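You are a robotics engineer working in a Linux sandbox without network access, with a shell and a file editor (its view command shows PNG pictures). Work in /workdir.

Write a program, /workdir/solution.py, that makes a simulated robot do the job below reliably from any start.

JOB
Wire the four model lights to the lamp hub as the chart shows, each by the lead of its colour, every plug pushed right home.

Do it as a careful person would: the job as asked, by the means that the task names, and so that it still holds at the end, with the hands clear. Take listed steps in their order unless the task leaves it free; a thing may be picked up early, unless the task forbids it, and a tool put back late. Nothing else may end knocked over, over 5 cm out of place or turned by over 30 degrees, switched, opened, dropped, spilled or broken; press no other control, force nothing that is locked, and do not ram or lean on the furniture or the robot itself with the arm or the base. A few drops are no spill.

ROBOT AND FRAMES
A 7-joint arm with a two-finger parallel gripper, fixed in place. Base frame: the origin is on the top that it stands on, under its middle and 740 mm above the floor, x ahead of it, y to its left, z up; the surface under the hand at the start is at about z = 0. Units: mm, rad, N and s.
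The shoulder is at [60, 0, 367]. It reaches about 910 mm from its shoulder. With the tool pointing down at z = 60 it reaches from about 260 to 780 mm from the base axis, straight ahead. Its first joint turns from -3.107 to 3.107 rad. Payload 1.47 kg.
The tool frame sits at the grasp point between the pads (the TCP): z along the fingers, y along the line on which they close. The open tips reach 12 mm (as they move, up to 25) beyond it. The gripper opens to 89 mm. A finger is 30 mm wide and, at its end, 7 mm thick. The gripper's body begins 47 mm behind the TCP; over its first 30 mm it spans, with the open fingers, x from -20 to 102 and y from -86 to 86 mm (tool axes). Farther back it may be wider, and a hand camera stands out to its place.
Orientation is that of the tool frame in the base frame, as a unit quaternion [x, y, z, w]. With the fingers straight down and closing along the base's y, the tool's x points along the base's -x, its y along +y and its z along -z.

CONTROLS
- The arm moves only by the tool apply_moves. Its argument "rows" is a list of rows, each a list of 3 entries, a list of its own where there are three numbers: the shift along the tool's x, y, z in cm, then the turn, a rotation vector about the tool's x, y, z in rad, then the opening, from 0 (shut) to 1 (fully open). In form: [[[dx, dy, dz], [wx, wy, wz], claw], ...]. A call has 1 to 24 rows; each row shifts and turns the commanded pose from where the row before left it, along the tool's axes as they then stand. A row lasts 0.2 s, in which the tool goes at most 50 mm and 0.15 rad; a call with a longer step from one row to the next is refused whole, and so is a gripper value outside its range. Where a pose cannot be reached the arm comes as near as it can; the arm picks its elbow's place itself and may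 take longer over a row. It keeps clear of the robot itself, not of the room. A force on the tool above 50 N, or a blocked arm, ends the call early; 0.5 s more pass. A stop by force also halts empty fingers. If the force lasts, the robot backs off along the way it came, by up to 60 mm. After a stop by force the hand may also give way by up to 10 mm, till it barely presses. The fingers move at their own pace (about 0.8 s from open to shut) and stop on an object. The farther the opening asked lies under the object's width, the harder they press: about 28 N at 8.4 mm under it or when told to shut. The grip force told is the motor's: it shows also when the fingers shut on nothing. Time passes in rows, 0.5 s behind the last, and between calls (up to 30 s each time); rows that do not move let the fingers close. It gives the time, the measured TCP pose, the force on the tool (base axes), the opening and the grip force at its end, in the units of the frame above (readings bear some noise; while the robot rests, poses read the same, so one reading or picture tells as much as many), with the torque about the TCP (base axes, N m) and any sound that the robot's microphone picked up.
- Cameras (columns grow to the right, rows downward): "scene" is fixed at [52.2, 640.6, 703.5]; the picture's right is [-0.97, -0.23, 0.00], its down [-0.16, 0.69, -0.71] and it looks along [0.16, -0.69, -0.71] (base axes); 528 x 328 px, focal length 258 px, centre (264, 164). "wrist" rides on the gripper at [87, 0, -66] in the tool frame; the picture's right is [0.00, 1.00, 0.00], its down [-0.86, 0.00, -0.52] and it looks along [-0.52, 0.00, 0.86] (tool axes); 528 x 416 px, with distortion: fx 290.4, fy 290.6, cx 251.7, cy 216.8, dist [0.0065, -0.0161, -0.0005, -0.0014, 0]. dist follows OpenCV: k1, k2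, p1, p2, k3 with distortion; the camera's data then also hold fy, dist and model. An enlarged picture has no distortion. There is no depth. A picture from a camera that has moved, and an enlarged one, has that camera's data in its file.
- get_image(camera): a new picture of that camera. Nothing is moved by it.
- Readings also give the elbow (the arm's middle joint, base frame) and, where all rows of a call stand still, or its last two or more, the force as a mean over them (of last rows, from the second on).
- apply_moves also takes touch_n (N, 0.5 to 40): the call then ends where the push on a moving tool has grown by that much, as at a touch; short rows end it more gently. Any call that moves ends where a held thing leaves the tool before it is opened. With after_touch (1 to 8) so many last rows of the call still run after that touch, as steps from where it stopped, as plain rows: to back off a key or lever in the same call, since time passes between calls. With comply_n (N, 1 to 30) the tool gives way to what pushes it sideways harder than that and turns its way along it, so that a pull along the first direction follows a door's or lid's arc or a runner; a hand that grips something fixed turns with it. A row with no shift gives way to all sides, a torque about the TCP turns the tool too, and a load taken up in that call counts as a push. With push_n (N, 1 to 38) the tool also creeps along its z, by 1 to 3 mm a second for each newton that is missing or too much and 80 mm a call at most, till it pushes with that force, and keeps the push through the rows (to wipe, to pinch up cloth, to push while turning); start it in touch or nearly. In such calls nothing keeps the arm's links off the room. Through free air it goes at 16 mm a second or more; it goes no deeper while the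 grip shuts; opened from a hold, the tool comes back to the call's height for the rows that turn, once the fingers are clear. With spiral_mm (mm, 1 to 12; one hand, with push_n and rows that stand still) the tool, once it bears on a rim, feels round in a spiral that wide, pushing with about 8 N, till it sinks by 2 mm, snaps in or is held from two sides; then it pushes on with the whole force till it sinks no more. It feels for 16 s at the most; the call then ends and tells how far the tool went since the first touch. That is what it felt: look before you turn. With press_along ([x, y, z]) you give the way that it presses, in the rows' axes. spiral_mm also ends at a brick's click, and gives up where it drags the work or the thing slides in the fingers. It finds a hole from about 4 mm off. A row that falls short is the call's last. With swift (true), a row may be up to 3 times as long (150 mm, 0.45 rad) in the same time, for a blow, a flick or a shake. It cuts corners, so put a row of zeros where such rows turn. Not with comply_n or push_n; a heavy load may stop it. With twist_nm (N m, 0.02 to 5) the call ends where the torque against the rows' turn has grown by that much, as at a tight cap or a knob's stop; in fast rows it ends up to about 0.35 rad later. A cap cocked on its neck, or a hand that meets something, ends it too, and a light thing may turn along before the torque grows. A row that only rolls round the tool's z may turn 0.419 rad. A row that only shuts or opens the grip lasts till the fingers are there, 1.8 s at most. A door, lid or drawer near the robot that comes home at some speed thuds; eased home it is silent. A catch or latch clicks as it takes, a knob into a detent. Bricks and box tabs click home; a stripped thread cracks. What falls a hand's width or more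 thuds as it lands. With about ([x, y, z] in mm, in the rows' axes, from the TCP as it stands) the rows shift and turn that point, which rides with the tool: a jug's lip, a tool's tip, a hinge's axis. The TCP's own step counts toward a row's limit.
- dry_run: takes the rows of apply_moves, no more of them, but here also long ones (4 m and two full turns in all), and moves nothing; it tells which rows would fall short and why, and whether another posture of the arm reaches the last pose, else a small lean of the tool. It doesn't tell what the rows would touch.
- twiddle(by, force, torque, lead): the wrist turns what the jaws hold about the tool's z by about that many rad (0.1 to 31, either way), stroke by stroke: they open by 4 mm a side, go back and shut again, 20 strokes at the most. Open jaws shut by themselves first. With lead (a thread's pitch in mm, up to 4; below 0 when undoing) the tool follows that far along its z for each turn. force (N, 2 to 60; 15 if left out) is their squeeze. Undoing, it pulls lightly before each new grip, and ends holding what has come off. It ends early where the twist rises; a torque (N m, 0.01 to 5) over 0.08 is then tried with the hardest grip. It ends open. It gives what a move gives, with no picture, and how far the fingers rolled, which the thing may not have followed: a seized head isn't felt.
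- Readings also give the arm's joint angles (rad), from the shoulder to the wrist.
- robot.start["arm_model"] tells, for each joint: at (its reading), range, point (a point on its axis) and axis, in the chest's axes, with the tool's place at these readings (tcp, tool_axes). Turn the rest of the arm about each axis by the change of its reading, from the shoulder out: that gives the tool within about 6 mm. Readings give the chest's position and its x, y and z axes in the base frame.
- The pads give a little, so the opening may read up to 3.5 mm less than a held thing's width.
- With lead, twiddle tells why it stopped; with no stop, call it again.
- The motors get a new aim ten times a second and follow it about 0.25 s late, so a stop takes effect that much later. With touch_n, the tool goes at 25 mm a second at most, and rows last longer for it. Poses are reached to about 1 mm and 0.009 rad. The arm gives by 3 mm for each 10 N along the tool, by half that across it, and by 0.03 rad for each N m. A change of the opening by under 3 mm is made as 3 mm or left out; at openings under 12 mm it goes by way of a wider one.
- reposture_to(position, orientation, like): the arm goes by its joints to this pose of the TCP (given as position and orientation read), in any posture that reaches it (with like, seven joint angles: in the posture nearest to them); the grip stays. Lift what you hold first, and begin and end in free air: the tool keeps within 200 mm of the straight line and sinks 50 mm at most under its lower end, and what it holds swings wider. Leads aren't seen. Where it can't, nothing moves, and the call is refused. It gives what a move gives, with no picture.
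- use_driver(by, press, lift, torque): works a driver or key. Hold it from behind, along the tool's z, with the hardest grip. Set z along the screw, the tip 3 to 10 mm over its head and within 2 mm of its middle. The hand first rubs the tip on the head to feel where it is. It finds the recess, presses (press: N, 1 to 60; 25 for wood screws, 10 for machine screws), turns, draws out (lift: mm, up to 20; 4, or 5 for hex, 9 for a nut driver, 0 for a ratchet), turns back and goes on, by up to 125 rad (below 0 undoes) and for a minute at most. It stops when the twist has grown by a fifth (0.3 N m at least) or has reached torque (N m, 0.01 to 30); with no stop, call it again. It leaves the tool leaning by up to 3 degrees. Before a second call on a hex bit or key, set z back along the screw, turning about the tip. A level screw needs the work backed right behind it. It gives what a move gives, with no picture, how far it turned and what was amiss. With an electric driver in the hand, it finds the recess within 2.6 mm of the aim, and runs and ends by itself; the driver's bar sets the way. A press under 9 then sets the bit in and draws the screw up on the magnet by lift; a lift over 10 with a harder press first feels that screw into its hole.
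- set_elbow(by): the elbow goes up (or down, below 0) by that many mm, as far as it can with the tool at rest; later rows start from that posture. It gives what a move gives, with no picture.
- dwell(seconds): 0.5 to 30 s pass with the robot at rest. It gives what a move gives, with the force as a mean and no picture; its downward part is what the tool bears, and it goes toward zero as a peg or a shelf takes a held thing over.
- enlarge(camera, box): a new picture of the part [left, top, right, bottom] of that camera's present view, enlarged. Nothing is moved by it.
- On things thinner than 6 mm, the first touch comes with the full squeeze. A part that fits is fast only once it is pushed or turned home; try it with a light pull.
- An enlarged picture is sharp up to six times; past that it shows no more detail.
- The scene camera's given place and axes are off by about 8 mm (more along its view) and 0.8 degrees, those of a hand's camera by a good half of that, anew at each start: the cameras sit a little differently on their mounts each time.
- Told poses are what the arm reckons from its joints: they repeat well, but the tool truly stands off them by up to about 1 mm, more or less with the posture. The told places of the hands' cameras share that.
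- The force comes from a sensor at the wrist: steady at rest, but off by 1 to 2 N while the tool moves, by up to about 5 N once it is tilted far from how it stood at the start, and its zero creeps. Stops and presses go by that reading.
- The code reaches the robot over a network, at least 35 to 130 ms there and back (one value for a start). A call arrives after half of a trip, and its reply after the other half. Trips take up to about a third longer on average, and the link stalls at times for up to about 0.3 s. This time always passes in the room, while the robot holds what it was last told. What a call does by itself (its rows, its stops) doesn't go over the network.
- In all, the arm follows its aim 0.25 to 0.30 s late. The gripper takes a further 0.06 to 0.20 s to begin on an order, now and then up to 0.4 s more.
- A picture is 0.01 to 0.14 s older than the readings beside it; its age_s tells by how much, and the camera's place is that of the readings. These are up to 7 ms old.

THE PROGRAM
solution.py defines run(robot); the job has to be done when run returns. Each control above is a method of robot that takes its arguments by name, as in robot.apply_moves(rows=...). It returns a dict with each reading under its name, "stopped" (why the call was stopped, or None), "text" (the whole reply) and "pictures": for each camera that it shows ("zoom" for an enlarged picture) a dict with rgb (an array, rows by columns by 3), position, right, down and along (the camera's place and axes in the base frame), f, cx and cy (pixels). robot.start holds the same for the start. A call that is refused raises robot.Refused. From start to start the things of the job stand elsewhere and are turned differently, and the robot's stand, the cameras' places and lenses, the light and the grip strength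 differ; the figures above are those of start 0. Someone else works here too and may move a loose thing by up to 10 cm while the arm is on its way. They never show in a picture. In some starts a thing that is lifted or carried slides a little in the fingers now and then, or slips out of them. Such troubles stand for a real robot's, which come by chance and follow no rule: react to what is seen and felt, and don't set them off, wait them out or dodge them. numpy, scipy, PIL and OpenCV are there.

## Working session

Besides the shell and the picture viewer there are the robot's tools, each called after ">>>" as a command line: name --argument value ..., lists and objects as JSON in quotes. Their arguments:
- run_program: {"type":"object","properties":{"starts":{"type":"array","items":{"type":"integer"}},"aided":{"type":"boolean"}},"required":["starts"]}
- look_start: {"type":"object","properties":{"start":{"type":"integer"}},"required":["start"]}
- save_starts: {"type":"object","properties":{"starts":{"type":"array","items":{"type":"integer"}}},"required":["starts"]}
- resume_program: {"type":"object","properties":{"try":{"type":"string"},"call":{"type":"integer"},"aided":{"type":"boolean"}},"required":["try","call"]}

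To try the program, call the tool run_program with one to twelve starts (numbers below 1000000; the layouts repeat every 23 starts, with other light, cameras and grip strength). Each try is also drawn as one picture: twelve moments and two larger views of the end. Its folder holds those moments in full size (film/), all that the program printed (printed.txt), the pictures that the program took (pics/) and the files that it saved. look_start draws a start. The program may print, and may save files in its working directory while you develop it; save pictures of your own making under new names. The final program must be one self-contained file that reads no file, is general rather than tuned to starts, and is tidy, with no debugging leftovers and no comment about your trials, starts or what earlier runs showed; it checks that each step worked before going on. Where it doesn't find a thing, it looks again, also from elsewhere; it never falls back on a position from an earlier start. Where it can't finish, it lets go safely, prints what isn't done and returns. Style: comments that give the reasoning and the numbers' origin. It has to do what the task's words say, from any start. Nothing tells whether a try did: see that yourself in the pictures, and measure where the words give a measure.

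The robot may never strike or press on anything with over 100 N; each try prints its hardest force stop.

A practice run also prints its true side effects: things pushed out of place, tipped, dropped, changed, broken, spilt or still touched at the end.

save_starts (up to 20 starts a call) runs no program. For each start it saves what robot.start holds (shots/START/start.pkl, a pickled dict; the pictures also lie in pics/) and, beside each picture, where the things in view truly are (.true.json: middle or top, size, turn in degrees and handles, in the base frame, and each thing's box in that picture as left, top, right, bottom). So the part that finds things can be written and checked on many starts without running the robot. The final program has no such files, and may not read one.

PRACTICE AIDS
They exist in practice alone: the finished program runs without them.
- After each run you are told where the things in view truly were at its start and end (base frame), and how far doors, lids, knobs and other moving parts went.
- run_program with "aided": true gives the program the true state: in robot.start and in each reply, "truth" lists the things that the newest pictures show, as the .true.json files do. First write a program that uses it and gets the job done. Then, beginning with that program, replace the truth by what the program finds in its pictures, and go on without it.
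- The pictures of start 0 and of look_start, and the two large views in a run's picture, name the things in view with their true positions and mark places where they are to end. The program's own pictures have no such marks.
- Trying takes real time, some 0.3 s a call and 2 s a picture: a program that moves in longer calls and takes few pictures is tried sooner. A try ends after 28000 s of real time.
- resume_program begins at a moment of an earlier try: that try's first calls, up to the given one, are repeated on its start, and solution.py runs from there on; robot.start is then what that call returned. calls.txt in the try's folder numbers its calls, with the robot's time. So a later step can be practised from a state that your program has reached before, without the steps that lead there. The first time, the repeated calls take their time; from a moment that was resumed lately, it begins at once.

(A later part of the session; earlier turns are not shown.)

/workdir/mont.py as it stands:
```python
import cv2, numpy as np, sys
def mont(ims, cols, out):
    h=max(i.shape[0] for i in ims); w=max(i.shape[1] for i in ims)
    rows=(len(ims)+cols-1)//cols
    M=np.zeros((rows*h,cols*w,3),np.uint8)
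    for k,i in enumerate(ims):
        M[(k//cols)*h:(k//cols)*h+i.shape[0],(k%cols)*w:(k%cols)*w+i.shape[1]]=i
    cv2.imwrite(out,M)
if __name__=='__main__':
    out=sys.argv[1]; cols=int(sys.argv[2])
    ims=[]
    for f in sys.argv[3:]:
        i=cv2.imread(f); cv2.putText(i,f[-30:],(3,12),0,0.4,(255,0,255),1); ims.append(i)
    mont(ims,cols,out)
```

View /workdir/v/a.png

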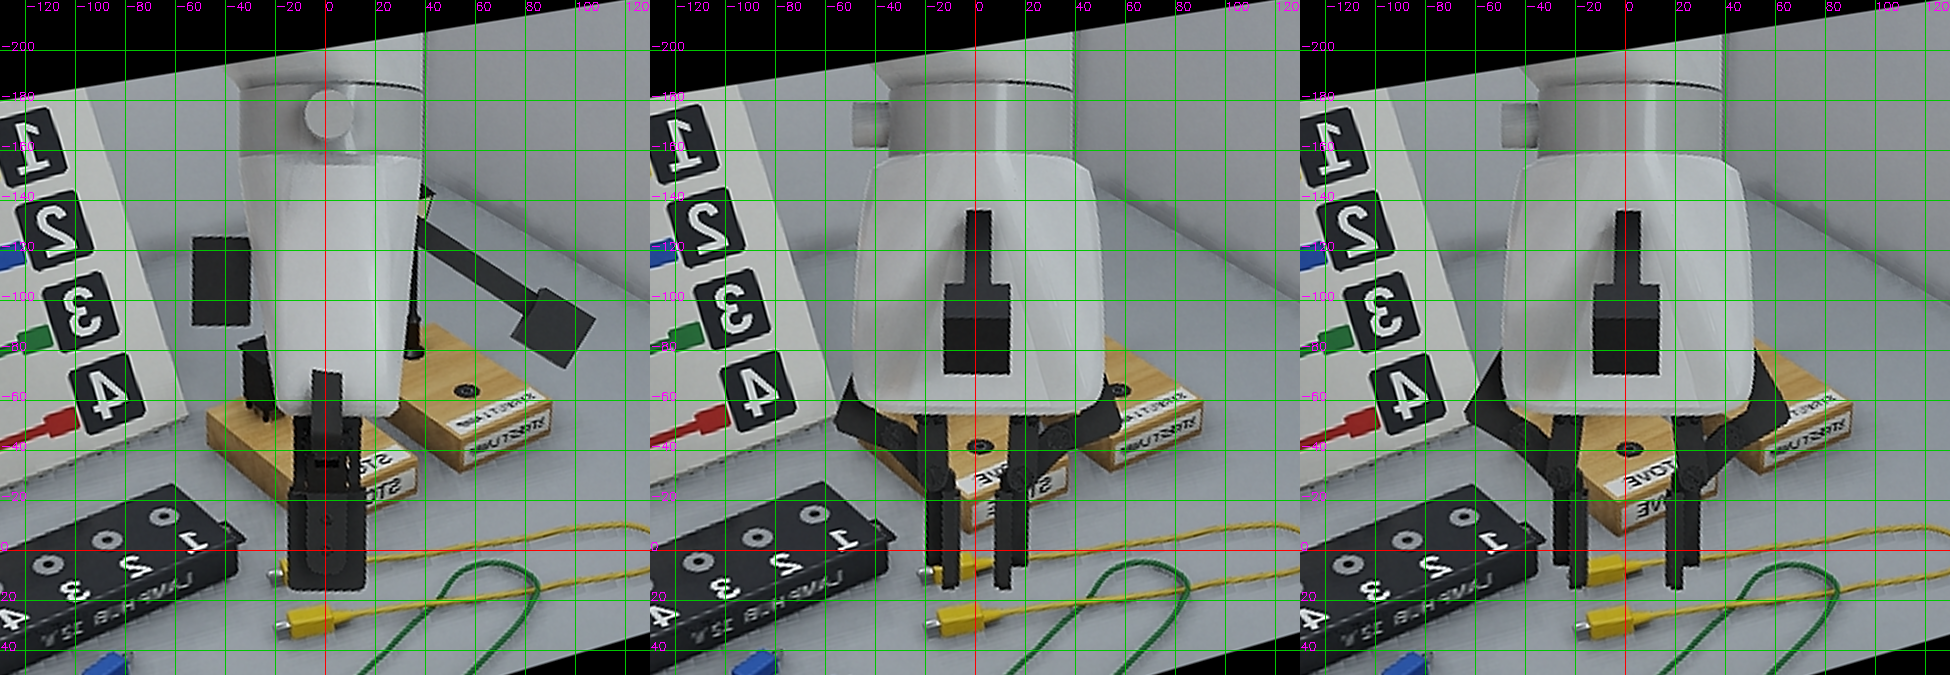

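```bash
cd /workdir; ls; ls dev src runs; cat src/a_head.py src/b_pic.py
```

```text
dev
mont.py
pics
runs
shots
solution.py
src
start0
v
dev:
base.py
e1.py
k0.py
t1.py
t2.py
t3.py
t4.py
t5.py
tri.py
util.py

runs:
002_start1
004_start0
005_start0
006_start0
007_start0
008_start0
009_start0
010_start0
011_start1
011_start12
011_start13
011_start16
011_start19
011_start2
011_start20
011_start3
011_start4
011_start5
011_start6
011_start9

src:
a_head.py
b_pic.py
"""Wire four model lights to the lamp hub as the chart shows.

The plugs lie flat and the sockets face up, so each plug has to be turned by
90 degrees in the hand's pitch: it is taken with the hand leaning far over
behind it, and stands upright once the hand leans the other way.  Where the
hand cannot lean over a plug as it lies, the plug is first taken from above,
set down in a better place, and the hand leans over with the fingers just
parted, so that the springy lead cannot swing it away.

Everything is found with the wrist camera, whose mounting error is fitted from
several views of the sockets.  Lengths are in mm, angles in rad, forces in N.
"""
import itertools

import cv2
import numpy as np
from scipy.optimize import least_squares, linear_sum_assignment
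from scipy.spatial.transform import Rotation

UP = np.array([0.0, 0.0, 1.0])
DEG = np.pi / 180

# The parts, as measured in enlarged pictures.
SOCKET_Z = 28.0          # top of the hub and of the lights' bases
SOCKET_RADIUS = 9.0      # the disc round each hole
PORT_PITCH = 40.0
LABEL_AHEAD = 28.0       # a light's label, in front of its socket
PLUG_HALF = 6.5          # the body is 13 mm square ...
BODY_LENGTH = 26.0       # ... and this long; a plug's origin is the middle of its front
EDGE_RADIUS = 2.0
PIN_LENGTH = 9.0
BOOT_LENGTH = 11.0
BOOT_RADII = (4.25, 2.5)
CORD_RADIUS = 1.6


class Trouble(Exception):
    """A step did not work; the caller tries again or gives up."""


def unit(v):
    return np.asarray(v, float) / np.linalg.norm(v)


def heading(angle):
    """Level unit vector(s) at that angle from the base's x."""
    angle = np.asarray(angle, float)
    return np.stack([np.cos(angle), np.sin(angle), np.zeros_like(angle)], -1)


def bearing(v):
    v = np.asarray(v, float)
    return np.arctan2(v[..., 1], v[..., 0])


def wrapped(angle):
    return (angle + np.pi) % (2 * np.pi) - np.pi


def at_height(point, z):
    return np.array([point[0], point[1], z], float)


# --------------------------------------------------------------------------
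# Pictures
# --------------------------------------------------------------------------

class Picture:
    """A wrist picture with its camera's geometry.

    `mount` corrects the told pose of the camera (shift and rotation vector in
    the camera's own axes); `gains` make the grey table neutral.
    """

    def __init__(self, data, mount=np.zeros(6), gains=np.ones(3)):
        self.data = data
        self.rgb = (np.asarray(data["rgb"], np.float32) * gains).astype(np.float32)
        self.f = np.array([data["f"], data.get("fy", data["f"])], float)
        self.centre = np.array([data["cx"], data["cy"]], float)
        self.dist = np.array(data.get("dist", np.zeros(5)), float)
        self.remount(mount)

    def remount(self, mount):
        told = np.column_stack([self.data[k] for k in ("right", "down", "along")])
        self.eye = np.asarray(self.data["position"], float) + told @ mount[:3]
        self.axes = told @ Rotation.from_rotvec(mount[3:]).as_matrix()

    def project(self, points):
        d = (np.asarray(points, float) - self.eye) @ self.axes
        xy = d[..., :2] / np.maximum(d[..., 2:], 1e-3)
        xy = np.clip(xy, -2, 2)      # far outside the picture the lens model folds back
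        x, y = xy[..., 0], xy[..., 1]
        k1, k2, p1, p2, k3 = self.dist
        r = np.minimum(x * x + y * y, 2.0)
        radial = 1 + r * (k1 + r * (k2 + r * k3))
        xy = np.stack([x * radial + 2 * p1 * x * y + p2 * (r + 2 * x * x),
                       y * radial + 2 * p2 * x * y + p1 * (r + 2 * y * y)], -1)
        return self.centre + self.f * xy

    def rays(self, pixels):
        camera = np.array([[self.f[0], 0, self.centre[0]], [0, self.f[1], self.centre[1]], [0, 0, 1]])
        pixels = np.asarray(pixels, float)
        xy = cv2.undistortPoints(pixels.reshape(-1, 1, 2), camera, self.dist).reshape(pixels.shape)
        return np.concatenate([xy, np.ones_like(xy[..., :1])], -1) @ self.axes.T

    def on_plane(self, pixels, point, normal=UP):
        rays = self.rays(pixels)
        return self.eye + rays * ((point - self.eye) @ normal / (rays @ normal))[..., None]

    def scale(self, point):
        """Pixels per mm at that point."""
        return self.f[0] / ((np.asarray(point) - self.eye) @ self.axes[:, 2])

    def inside(self, pixels, margin=0):
        height, width = self.rgb.shape[:2]
        return ((pixels >= margin) & (pixels <= np.array([width, height]) - 1 - margin)).all(-1)

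    def sample(self, pixels, layer=None):
        """Values at a 2-D array of pixel places; zero outside the picture."""
        return cv2.remap(self.rgb if layer is None else layer, np.asarray(pixels, np.float32), None,
                         cv2.INTER_LINEAR)

    def flatten(self, grid, step, layer=None):
        """The picture as it lies on a grid of points, `step` apart."""
        layer = self.rgb if layer is None else layer
        shrink = self.scale(grid[grid.shape[0] // 2, grid.shape[1] // 2]) * step
        if shrink > 1.5:
            layer = cv2.GaussianBlur(layer, (0, 0), 0.4 * shrink)
        return self.sample(self.project(grid), layer)


def plane_grid(middle, half_width, half_height, step, right=(1, 0, 0), down=(0, 1, 0)):
    cols = np.arange(-round(half_width / step), round(half_width / step) + 1) * step
    rows = np.arange(-round(half_height / step), round(half_height / step) + 1) * step
    return middle + cols[None, :, None] * np.array(right) + rows[:, None, None] * np.array(down)


def grey_gains(rgb):
    """Channel gains that take the cast off the table, the commonest pale thing in an overview."""
    pixels = np.asarray(rgb, float).reshape(-1, 3)
    top = pixels.max(1)
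    pale = (np.ptp(pixels, axis=1) < 0.25 * top) & (top > 0.6 * np.median(top)) & (top < 250)
    tint = np.median(pixels[pale] / pixels[pale].mean(1, keepdims=True), 0)
    return 1 / tint


def hue_saturation_value(rgb):
    return cv2.split(cv2.cvtColor(rgb, cv2.COLOR_RGB2HSV))


def ring_mean(layer, inner, outer):
    """Mean of a layer over a ring (radii in pixels) round every pixel."""
    span = np.arange(-int(outer), int(outer) + 1)
    radius = np.hypot(*np.meshgrid(span, span))
    kernel = ((radius >= inner) & (radius <= outer)).astype(np.float32)
    return cv2.filter2D(layer.astype(np.float32), -1, kernel / kernel.sum())


def peaks(score, least, apart):
    """Row and column of the local maxima above `least`, the best first."""
    top = cv2.dilate(score, np.ones((2 * apart + 1, 2 * apart + 1), np.uint8))
    found = []
    for place in sorted(map(tuple, np.argwhere((score >= top) & (score > least))), key=lambda p: -score[p]):
        if all(np.hypot(place[0] - r, place[1] - c) > apart for r, c in found):
            found.append(place)
    return found
```

```bash
cd /workdir; cat dev/base.py; cat dev/util.py; cat dev/t5.py; cat dev/e1.py
```

```text
import numpy as np, cv2, pickle
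from scipy.spatial.transform import Rotation as Rot
UP=np.array([0,0,1.])
def unit(v):
    v=np.asarray(v,float); return v/np.linalg.norm(v)
def frame(z,x):
    z=unit(z); x=np.asarray(x,float); x=unit(x-z*(x@z)); return np.column_stack([x,np.cross(z,x),z])
def cam_pose(eye,target,updir):
    """tool pose so that the camera is at eye, looks at target, picture-up ~ updir"""
    al=unit(np.asarray(target,float)-eye); dn=-np.asarray(updir,float); dn=unit(dn-al*(dn@al)); rt=np.cross(dn,al)
    C=np.column_stack([rt,dn,al]); Ct=np.column_stack([[0,1,0],unit([-.8567,0,-.5157]),unit([-.5157,0,.8567])])
    R=C@Ct.T
    return np.asarray(eye,float)-R@np.array([87,0,-66.]),R
class Arm:
    def __init__(s,robot):
        s.r=robot; s.take(robot.start); s.claw=min(1,robot.start['gripper_width']/88.8); s.log=[]
    def take(s,o):
        s.o=o; s.p=np.array(o['position'],float); s.R=Rot.from_quat(o['orientation']).as_matrix(); return o
    def rows(s,p,R,claw=None,step=45,turn=.14,p0=None,R0=None):
        p0=s.p if p0 is None else p0; R0=s.R if R0 is None else R0
        claw=s.claw if claw is None else claw
        w=Rot.from_matrix(R0.T@R).as_rotvec(); d=np.asarray(p,float)-p0
        n=int(max(1,np.ceil(np.linalg.norm(d)/step),np.ceil(np.linalg.norm(w)/turn)))
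        return [[list(map(float,(R0@Rot.from_rotvec(w*k/n).as_matrix()).T@d/n/10)),list(map(float,w/n)),float(claw)] for k in range(n)]
    def go(s,p,R=None,claw=None,step=45,turn=.14,**kw):
        R=s.R if R is None else R
        rows=s.rows(p,R,claw,step,turn)
        if claw is not None: s.claw=claw
        for k in range(0,len(rows),24):
            o=s.take(s.r.apply_moves(rows=rows[k:k+24],**kw))
            if o['stopped']: print('stopped',o['stopped']); break
        print('go',np.round(p,1),'err',np.round(s.p-p,1),'%.3f'%Rot.from_matrix(s.R.T@R).magnitude(),'F',o['ft_force'],'w',o['gripper_width'],'q',o['joint angles'],'t',o['time'],list(o.get('pictures',{})))
        return o
    def grip(s,claw):
        s.claw=claw; o=s.take(s.r.apply_moves(rows=[[[0,0,0],[0,0,0],float(claw)]])); print('grip',o['gripper_width'],o['grasp_force'],o['ft_force']); return o
    def pic(s,cam='wrist'):
        o=s.r.get_image(camera=cam); p=o['pictures'][cam]; s.log.append((cam,p,s.p.copy(),s.R.copy())); return p
    def zoom(s,box,cam='wrist'):
        o=s.r.enlarge(camera=cam,box=[int(b) for b in box]); p=o['pictures']['zoom']; s.log.append(('zoom',p,s.p.copy(),s.R.copy())); return p
    def save(s,name='log.pkl'):
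        pickle.dump(s.log,open(name,'wb'))
def project(pic,P):
    d=np.asarray(P,float)-pic['position']; z=d@pic['along']
    return np.stack([pic['cx']+pic['f']*(d@pic['right'])/z,pic['cy']+pic.get('fy',pic['f'])*(d@pic['down'])/z],-1)
class Kin:
    def __init__(s,start):
        m=start['arm_model']; P=np.array(m['point'])+start['chest position']; A=np.array(m['axis']); A/=np.linalg.norm(A,axis=1)[:,None]
        s.P,s.A,s.q0=P,A,np.array(m['at']); s.tcp=np.array(m['tcp'])+start['chest position']; s.Rt=Rot.from_matrix(np.array(m['tool_axes']).T).as_matrix()
        s.lo,s.hi=np.array(m['range']).T
        s.K=np.array([[[0,-a[2],a[1]],[a[2],0,-a[0]],[-a[1],a[0],0]] for a in A]); s.K2=s.K@s.K
    def fk(s,q):
        d=q-s.q0; Rs=np.eye(3)+np.sin(d)[:,None,None]*s.K+(1-np.cos(d))[:,None,None]*s.K2
        R=np.eye(3); t=np.zeros(3); P=np.empty((7,3)); A=np.empty((7,3))
        for i in range(7):
            P[i]=R@s.P[i]+t; A[i]=R@s.A[i]; R=R@Rs[i]; t=P[i]-R@s.P[i]
        return R@s.tcp+t,R@s.Rt,P,A
    def ik(s,p,R,q=None,it=60):
        if q is None:
            q=np.array([np.arctan2(p[1],p[0]-60),0.2,0,2.0,0,1.0,0.])
            _,R0,_,A=s.fk(q); x=R0.T@R[:,0]; q[6]=np.clip(np.arctan2(x[1],x[0]),-2.8,2.8)
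        q=q.copy()
        for k in range(it):
            t,Rq,P,A=s.fk(q)
            e=np.r_[(p-t)/300,Rot.from_matrix(R@Rq.T).as_rotvec()]
            J=np.vstack([np.cross(A,t-P).T/300,A.T])
            Ji=J.T@np.linalg.inv(J@J.T+1e-3*np.eye(6))
            g=np.zeros(7); g[2]=-q[2]*.5
            dq=Ji@e+(g-Ji@(J@g))*(k<it-10)
            dq*=min(1,.4/np.abs(dq).max()); q=np.clip(q+dq,s.lo+.05,s.hi-.05)
        return q,np.linalg.norm(e)*300
def repost(a,k,p,R):
    q,e=k.ik(np.array(p,float),R); print('ik',q.round(2),round(e,1))
    o=a.take(a.r.reposture_to(position=[float(x) for x in p],orientation=[float(x) for x in Rot.from_matrix(R).as_quat()],like=[float(x) for x in q]))
    print('repost',o['position'],o['joint angles'],o['time'])
def hd(deg): return np.array([np.cos(np.radians(deg)),np.sin(np.radians(deg)),0])
def grasp_pose(front,d,theta,back,clear=1.0):
    """front: body front centre (xy), d: tip direction; lowest finger corner `back` mm behind the front"""
    t=np.radians(theta); R=frame(-UP*np.cos(t)+d*np.sin(t),d+UP*1e-6 if theta<1 else UP)
    c=np.array([front[0],front[1],clear])-d*back
    return c-R@np.array([-15,0,25.]),R
def szoom(a,P,r=45):
    pic=a.r.start['pictures']['scene']; c=project(pic,P); return a.zoom([c[0]-r,c[1]-r*.62,c[0]+r,c[1]+r*.62],'scene')
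def show(o): print('   >>',o['stopped'],{k:v for k,v in o.items() if k in('position','ft_force','moment','gripper_width','grasp_force','time')},[l for l in o['text'].split('\n') if not l.startswith(('time','position','orient','ft_f','moment','gripper_w','grasp_f','joint','elbow','chest'))])
import json,glob,sys,numpy as np,cv2,os
sys.path.insert(0,'/workdir')
from mont import mont
def loadpic(path):
    path=path.rsplit('.',1)[0] if path.endswith(('.png','.json')) else path
    j=json.load(open(path+'.json')); j={k:(np.array(v) if isinstance(v,list) else v) for k,v in j.items()}
    j['rgb']=cv2.imread(path+'.png')[...,::-1].copy(); return j
def src(*names):
    g={}
    files=sorted(glob.glob('/workdir/src/*.py'))
    for f in files:
        if not names or os.path.basename(f)[0] in names[0]: exec(compile(open(f).read(),f,'exec'),g)
    return g
def bgr(rgb): return np.clip(rgb,0,255).astype(np.uint8)[...,::-1].copy()
np.set_printoptions(precision=2,suppress=True,linewidth=170)
from util import *
globals().update(src('ab'))
ims=[]
for s in (1,2,3,4,5,6,9,12,13,16,19,20):
    f=f'runs/011_start{s}/pics/'+('008' if s in(3,16,19,20) else '005')+'_wrist'
    d=loadpic(f); g=grey_gains(d['rgb']); p=Picture(d,gains=g)
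    az=(45 if s in(3,16,19,20) else 0)*DEG
    G=plane_grid(heading(az)*500+heading(az+np.pi/2)*(-20)+UP*28,480,270,1.5,-heading(az),heading(az+np.pi/2))
    im=bgr(p.flatten(G,1.5)); cv2.putText(im,f'{s} {g.round(2)}',(5,15),0,.5,(255,0,255)); ims.append(im)
mont(ims,3,'v/a.png')
def tf(yaw,tilt):
    t=np.radians(tilt); d=hd(yaw); return frame(-UP*np.cos(t)+d*np.sin(t),d*np.cos(t)+UP*np.sin(t))
def run(robot):
    a=Arm(robot); k=Kin(robot.start)
    a.go([a.p[0],a.p[1],420])
    for az in (10,45):
        R=tf(az-90,31); eye=hd(az)*490+hd(az+90)*20+UP*600
        repost(a,k,eye-R@[87,0,-66],R); robot.dwell(seconds=.5); a.pic()
    a.pic('scene')
```

```bash
cd /workdir; python3 - <<'E'
import re
s=open('dev/t5.py').read()
s=s.replace("f=f'runs/011_start{s}/pics/'+('008' if s in(3,16,19,20) else '005')+'_wrist'","f=sorted(glob.glob(f'runs/011_start{s}/pics/*_wrist.png'))[2 if s in(3,16,19,20) else 1]")
open('dev/t5.py','w').write(s)
E
python3 dev/t5.py && echo ok; cat dev/t2.py; cat dev/t4.py; nproc; free -g
```

```text
ok
import sys; sys.path.insert(0,'dev')
import pickle, numpy as np, cv2
from scipy.optimize import least_squares
from scipy.spatial.transform import Rotation as Rot
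from scipy.ndimage import map_coordinates
np.set_printoptions(precision=2,suppress=True,linewidth=150)
log=[l for l in pickle.load(open('runs/006_start0/log.pkl','rb')) if l[0]!='scene' and l[1]['position'][1]<400]
def proj(p,P,he=np.zeros(6)):
    C=np.column_stack([p['right'],p['down'],p['along']]); c=p['position']+C@he[:3]; C=C@Rot.from_rotvec(he[3:]).as_matrix()
    d=(P-c)@C; x=d[...,0]/d[...,2]; y=d[...,1]/d[...,2]
    if 'dist' in p:
        k1,k2,p1,p2,k3=p['dist']; r=x*x+y*y; g=1+k1*r+k2*r*r+k3*r**3
        x,y=x*g+2*p1*x*y+p2*(r+2*x*x),y*g+p1*(r+2*y*y)+2*p2*x*y
    return np.stack([p['cx']+p['f']*x,p['cy']+p.get('fy',p['f'])*y],-1)
S=np.array([[522,-159,26],[483,-159,26],[443.5,-159.5,26],[404,-161,26],[649,-158,26],[760,-155,26],[279,-162,26],[170,-158,26.]])
he=np.zeros(6)
for rnd in range(2):
  obs=[]
  for li,(c,p,tp,tR) in enumerate(log):
    g=p['rgb'].astype(np.float32)[...,0]
    for si,s in enumerate(S):
        uv=proj(p,s,he)
        if not(25<uv[0]<503 and 25<uv[1]<390): continue
        t=np.arange(-30,30.1,.5); X,Y=np.meshgrid(t,t); G=np.stack([X+s[0],Y+s[1],X*0+s[2]],-1); m=proj(p,G,he).astype(np.float32)
        im=cv2.remap(g,m[...,0],m[...,1],cv2.INTER_LINEAR)
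        t2=np.arange(-12,12.1,.5); r=np.hypot(*np.meshgrid(t2,t2)); T=((r<8.5)&(r>3.2)).astype(np.float32) if si<4 else (r>8.5).astype(np.float32)
        n=cv2.matchTemplate(im,cv2.GaussianBlur(T,(0,0),1),cv2.TM_CCOEFF_NORMED); iy,ix=np.unravel_index(n.argmax(),n.shape)
        if n.max()<.8: continue
        cc=s+[t[ix+24],t[iy+24],0]
        a=np.linspace(0,2*np.pi,72,endpoint=False); rr=np.arange(6,11,.1); D=np.stack([np.cos(a),np.sin(a),a*0],-1)
        m=proj(p,cc+D[:,None]*rr[None,:,None],he); v=map_coordinates(g,[m[...,1],m[...,0]],order=1)
        gr=np.gradient(cv2.GaussianBlur(v,(0,0),2,sigmaY=.01),axis=1)*(-1 if si<4 else 1); w=np.clip(gr-.5*gr.max(1,keepdims=True),0,None); re=(w*rr).sum(1)/(w.sum(1)+1e-9)
        f=least_squares(lambda x:re-x[2]-D[:,:2]@x[:2],[0,0,8.5],loss='soft_l1',f_scale=.1).x
        cc=cc+[f[0],f[1],0]; obs.append((li,si,proj(p,cc,he),f[2],c))
  def res(x):
    out=[]
    for li,si,uv,r,c in obs:
        p=log[li][1]; s=x[7+3*si:10+3*si]; out.append((proj(p,s,x[:6])-uv-x[6]*(c=='zoom'))*np.linalg.norm(s-p['position'])/p['f'])
    return np.r_[np.ravel(out),x[:3]/50]
  f=least_squares(res,np.r_[he,0,S.ravel()],loss='soft_l1',f_scale=.3); he=f.x[:6]; S=f.x[7:].reshape(-1,3)
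  print(he[:3],np.degrees(he[3:]),f.x[6],f.fun.std()); print(S)
for o,r in zip(obs,f.fun[:-3].reshape(-1,2)): print(o[0],o[1],o[4],r,round(o[3],2),end=' | ')
print(np.sqrt(np.diag(np.linalg.inv(f.jac.T@f.jac)))[:10]*.3)
p=log[0]; print(p[3].T@(p[1]['position']-p[2]),p[3].T@p[1]['along']*100,p[3].T@p[1]['right']*100)
p=log[-5]; print(p[3].T@(p[1]['position']-p[2]),p[3].T@p[1]['along']*100,p[3].T@p[1]['right']*100)
import sys,glob; sys.path.insert(0,'dev')
from base import *
np.set_printoptions(precision=2,suppress=True,linewidth=170)
seqs=pickle.load(open(sorted(glob.glob('runs/*_start0/seqs.pkl'))[-1],'rb'))
k=Kin(pickle.load(open('shots/0/start.pkl','rb')))
def sim(q,pa,Ra,p,R,W=np.ones(7)):
    q=q.copy(); w=Rot.from_matrix(Ra.T@R).as_rotvec()
    for f in np.r_[np.linspace(0,1,20),1,1]:
        pp=pa+(p-pa)*f; RR=Ra@Rot.from_rotvec(w*f).as_matrix()
        t,Rq,P,A=k.fk(q); e=np.r_[(pp-t)/300,Rot.from_matrix(RR@Rq.T).as_rotvec()]
        J=np.vstack([np.cross(A,t-P).T/300,A.T]); q+=W*(J.T@np.linalg.solve((J*W)@J.T+1e-5*np.eye(6),e))
    return q
for L in seqs:
    qs=L[0][0]
    for q0,pa,Ra,p,R,q1,pm,Rm,yt in L:
        qs=sim(qs,pa,Ra,pm,Rm)
        print(np.round(yt),p,q1,'step',sim(q0,pa,Ra,pm,Rm)-q1,'cum %.2f'%np.abs(qs-q1).max(),'err %.1f'%np.linalg.norm(pm-p))
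    print()
2
               total        used        free      shared  buff/cache   available
Mem:               3           0           3           0           0           3
Swap:              0           0           0
```

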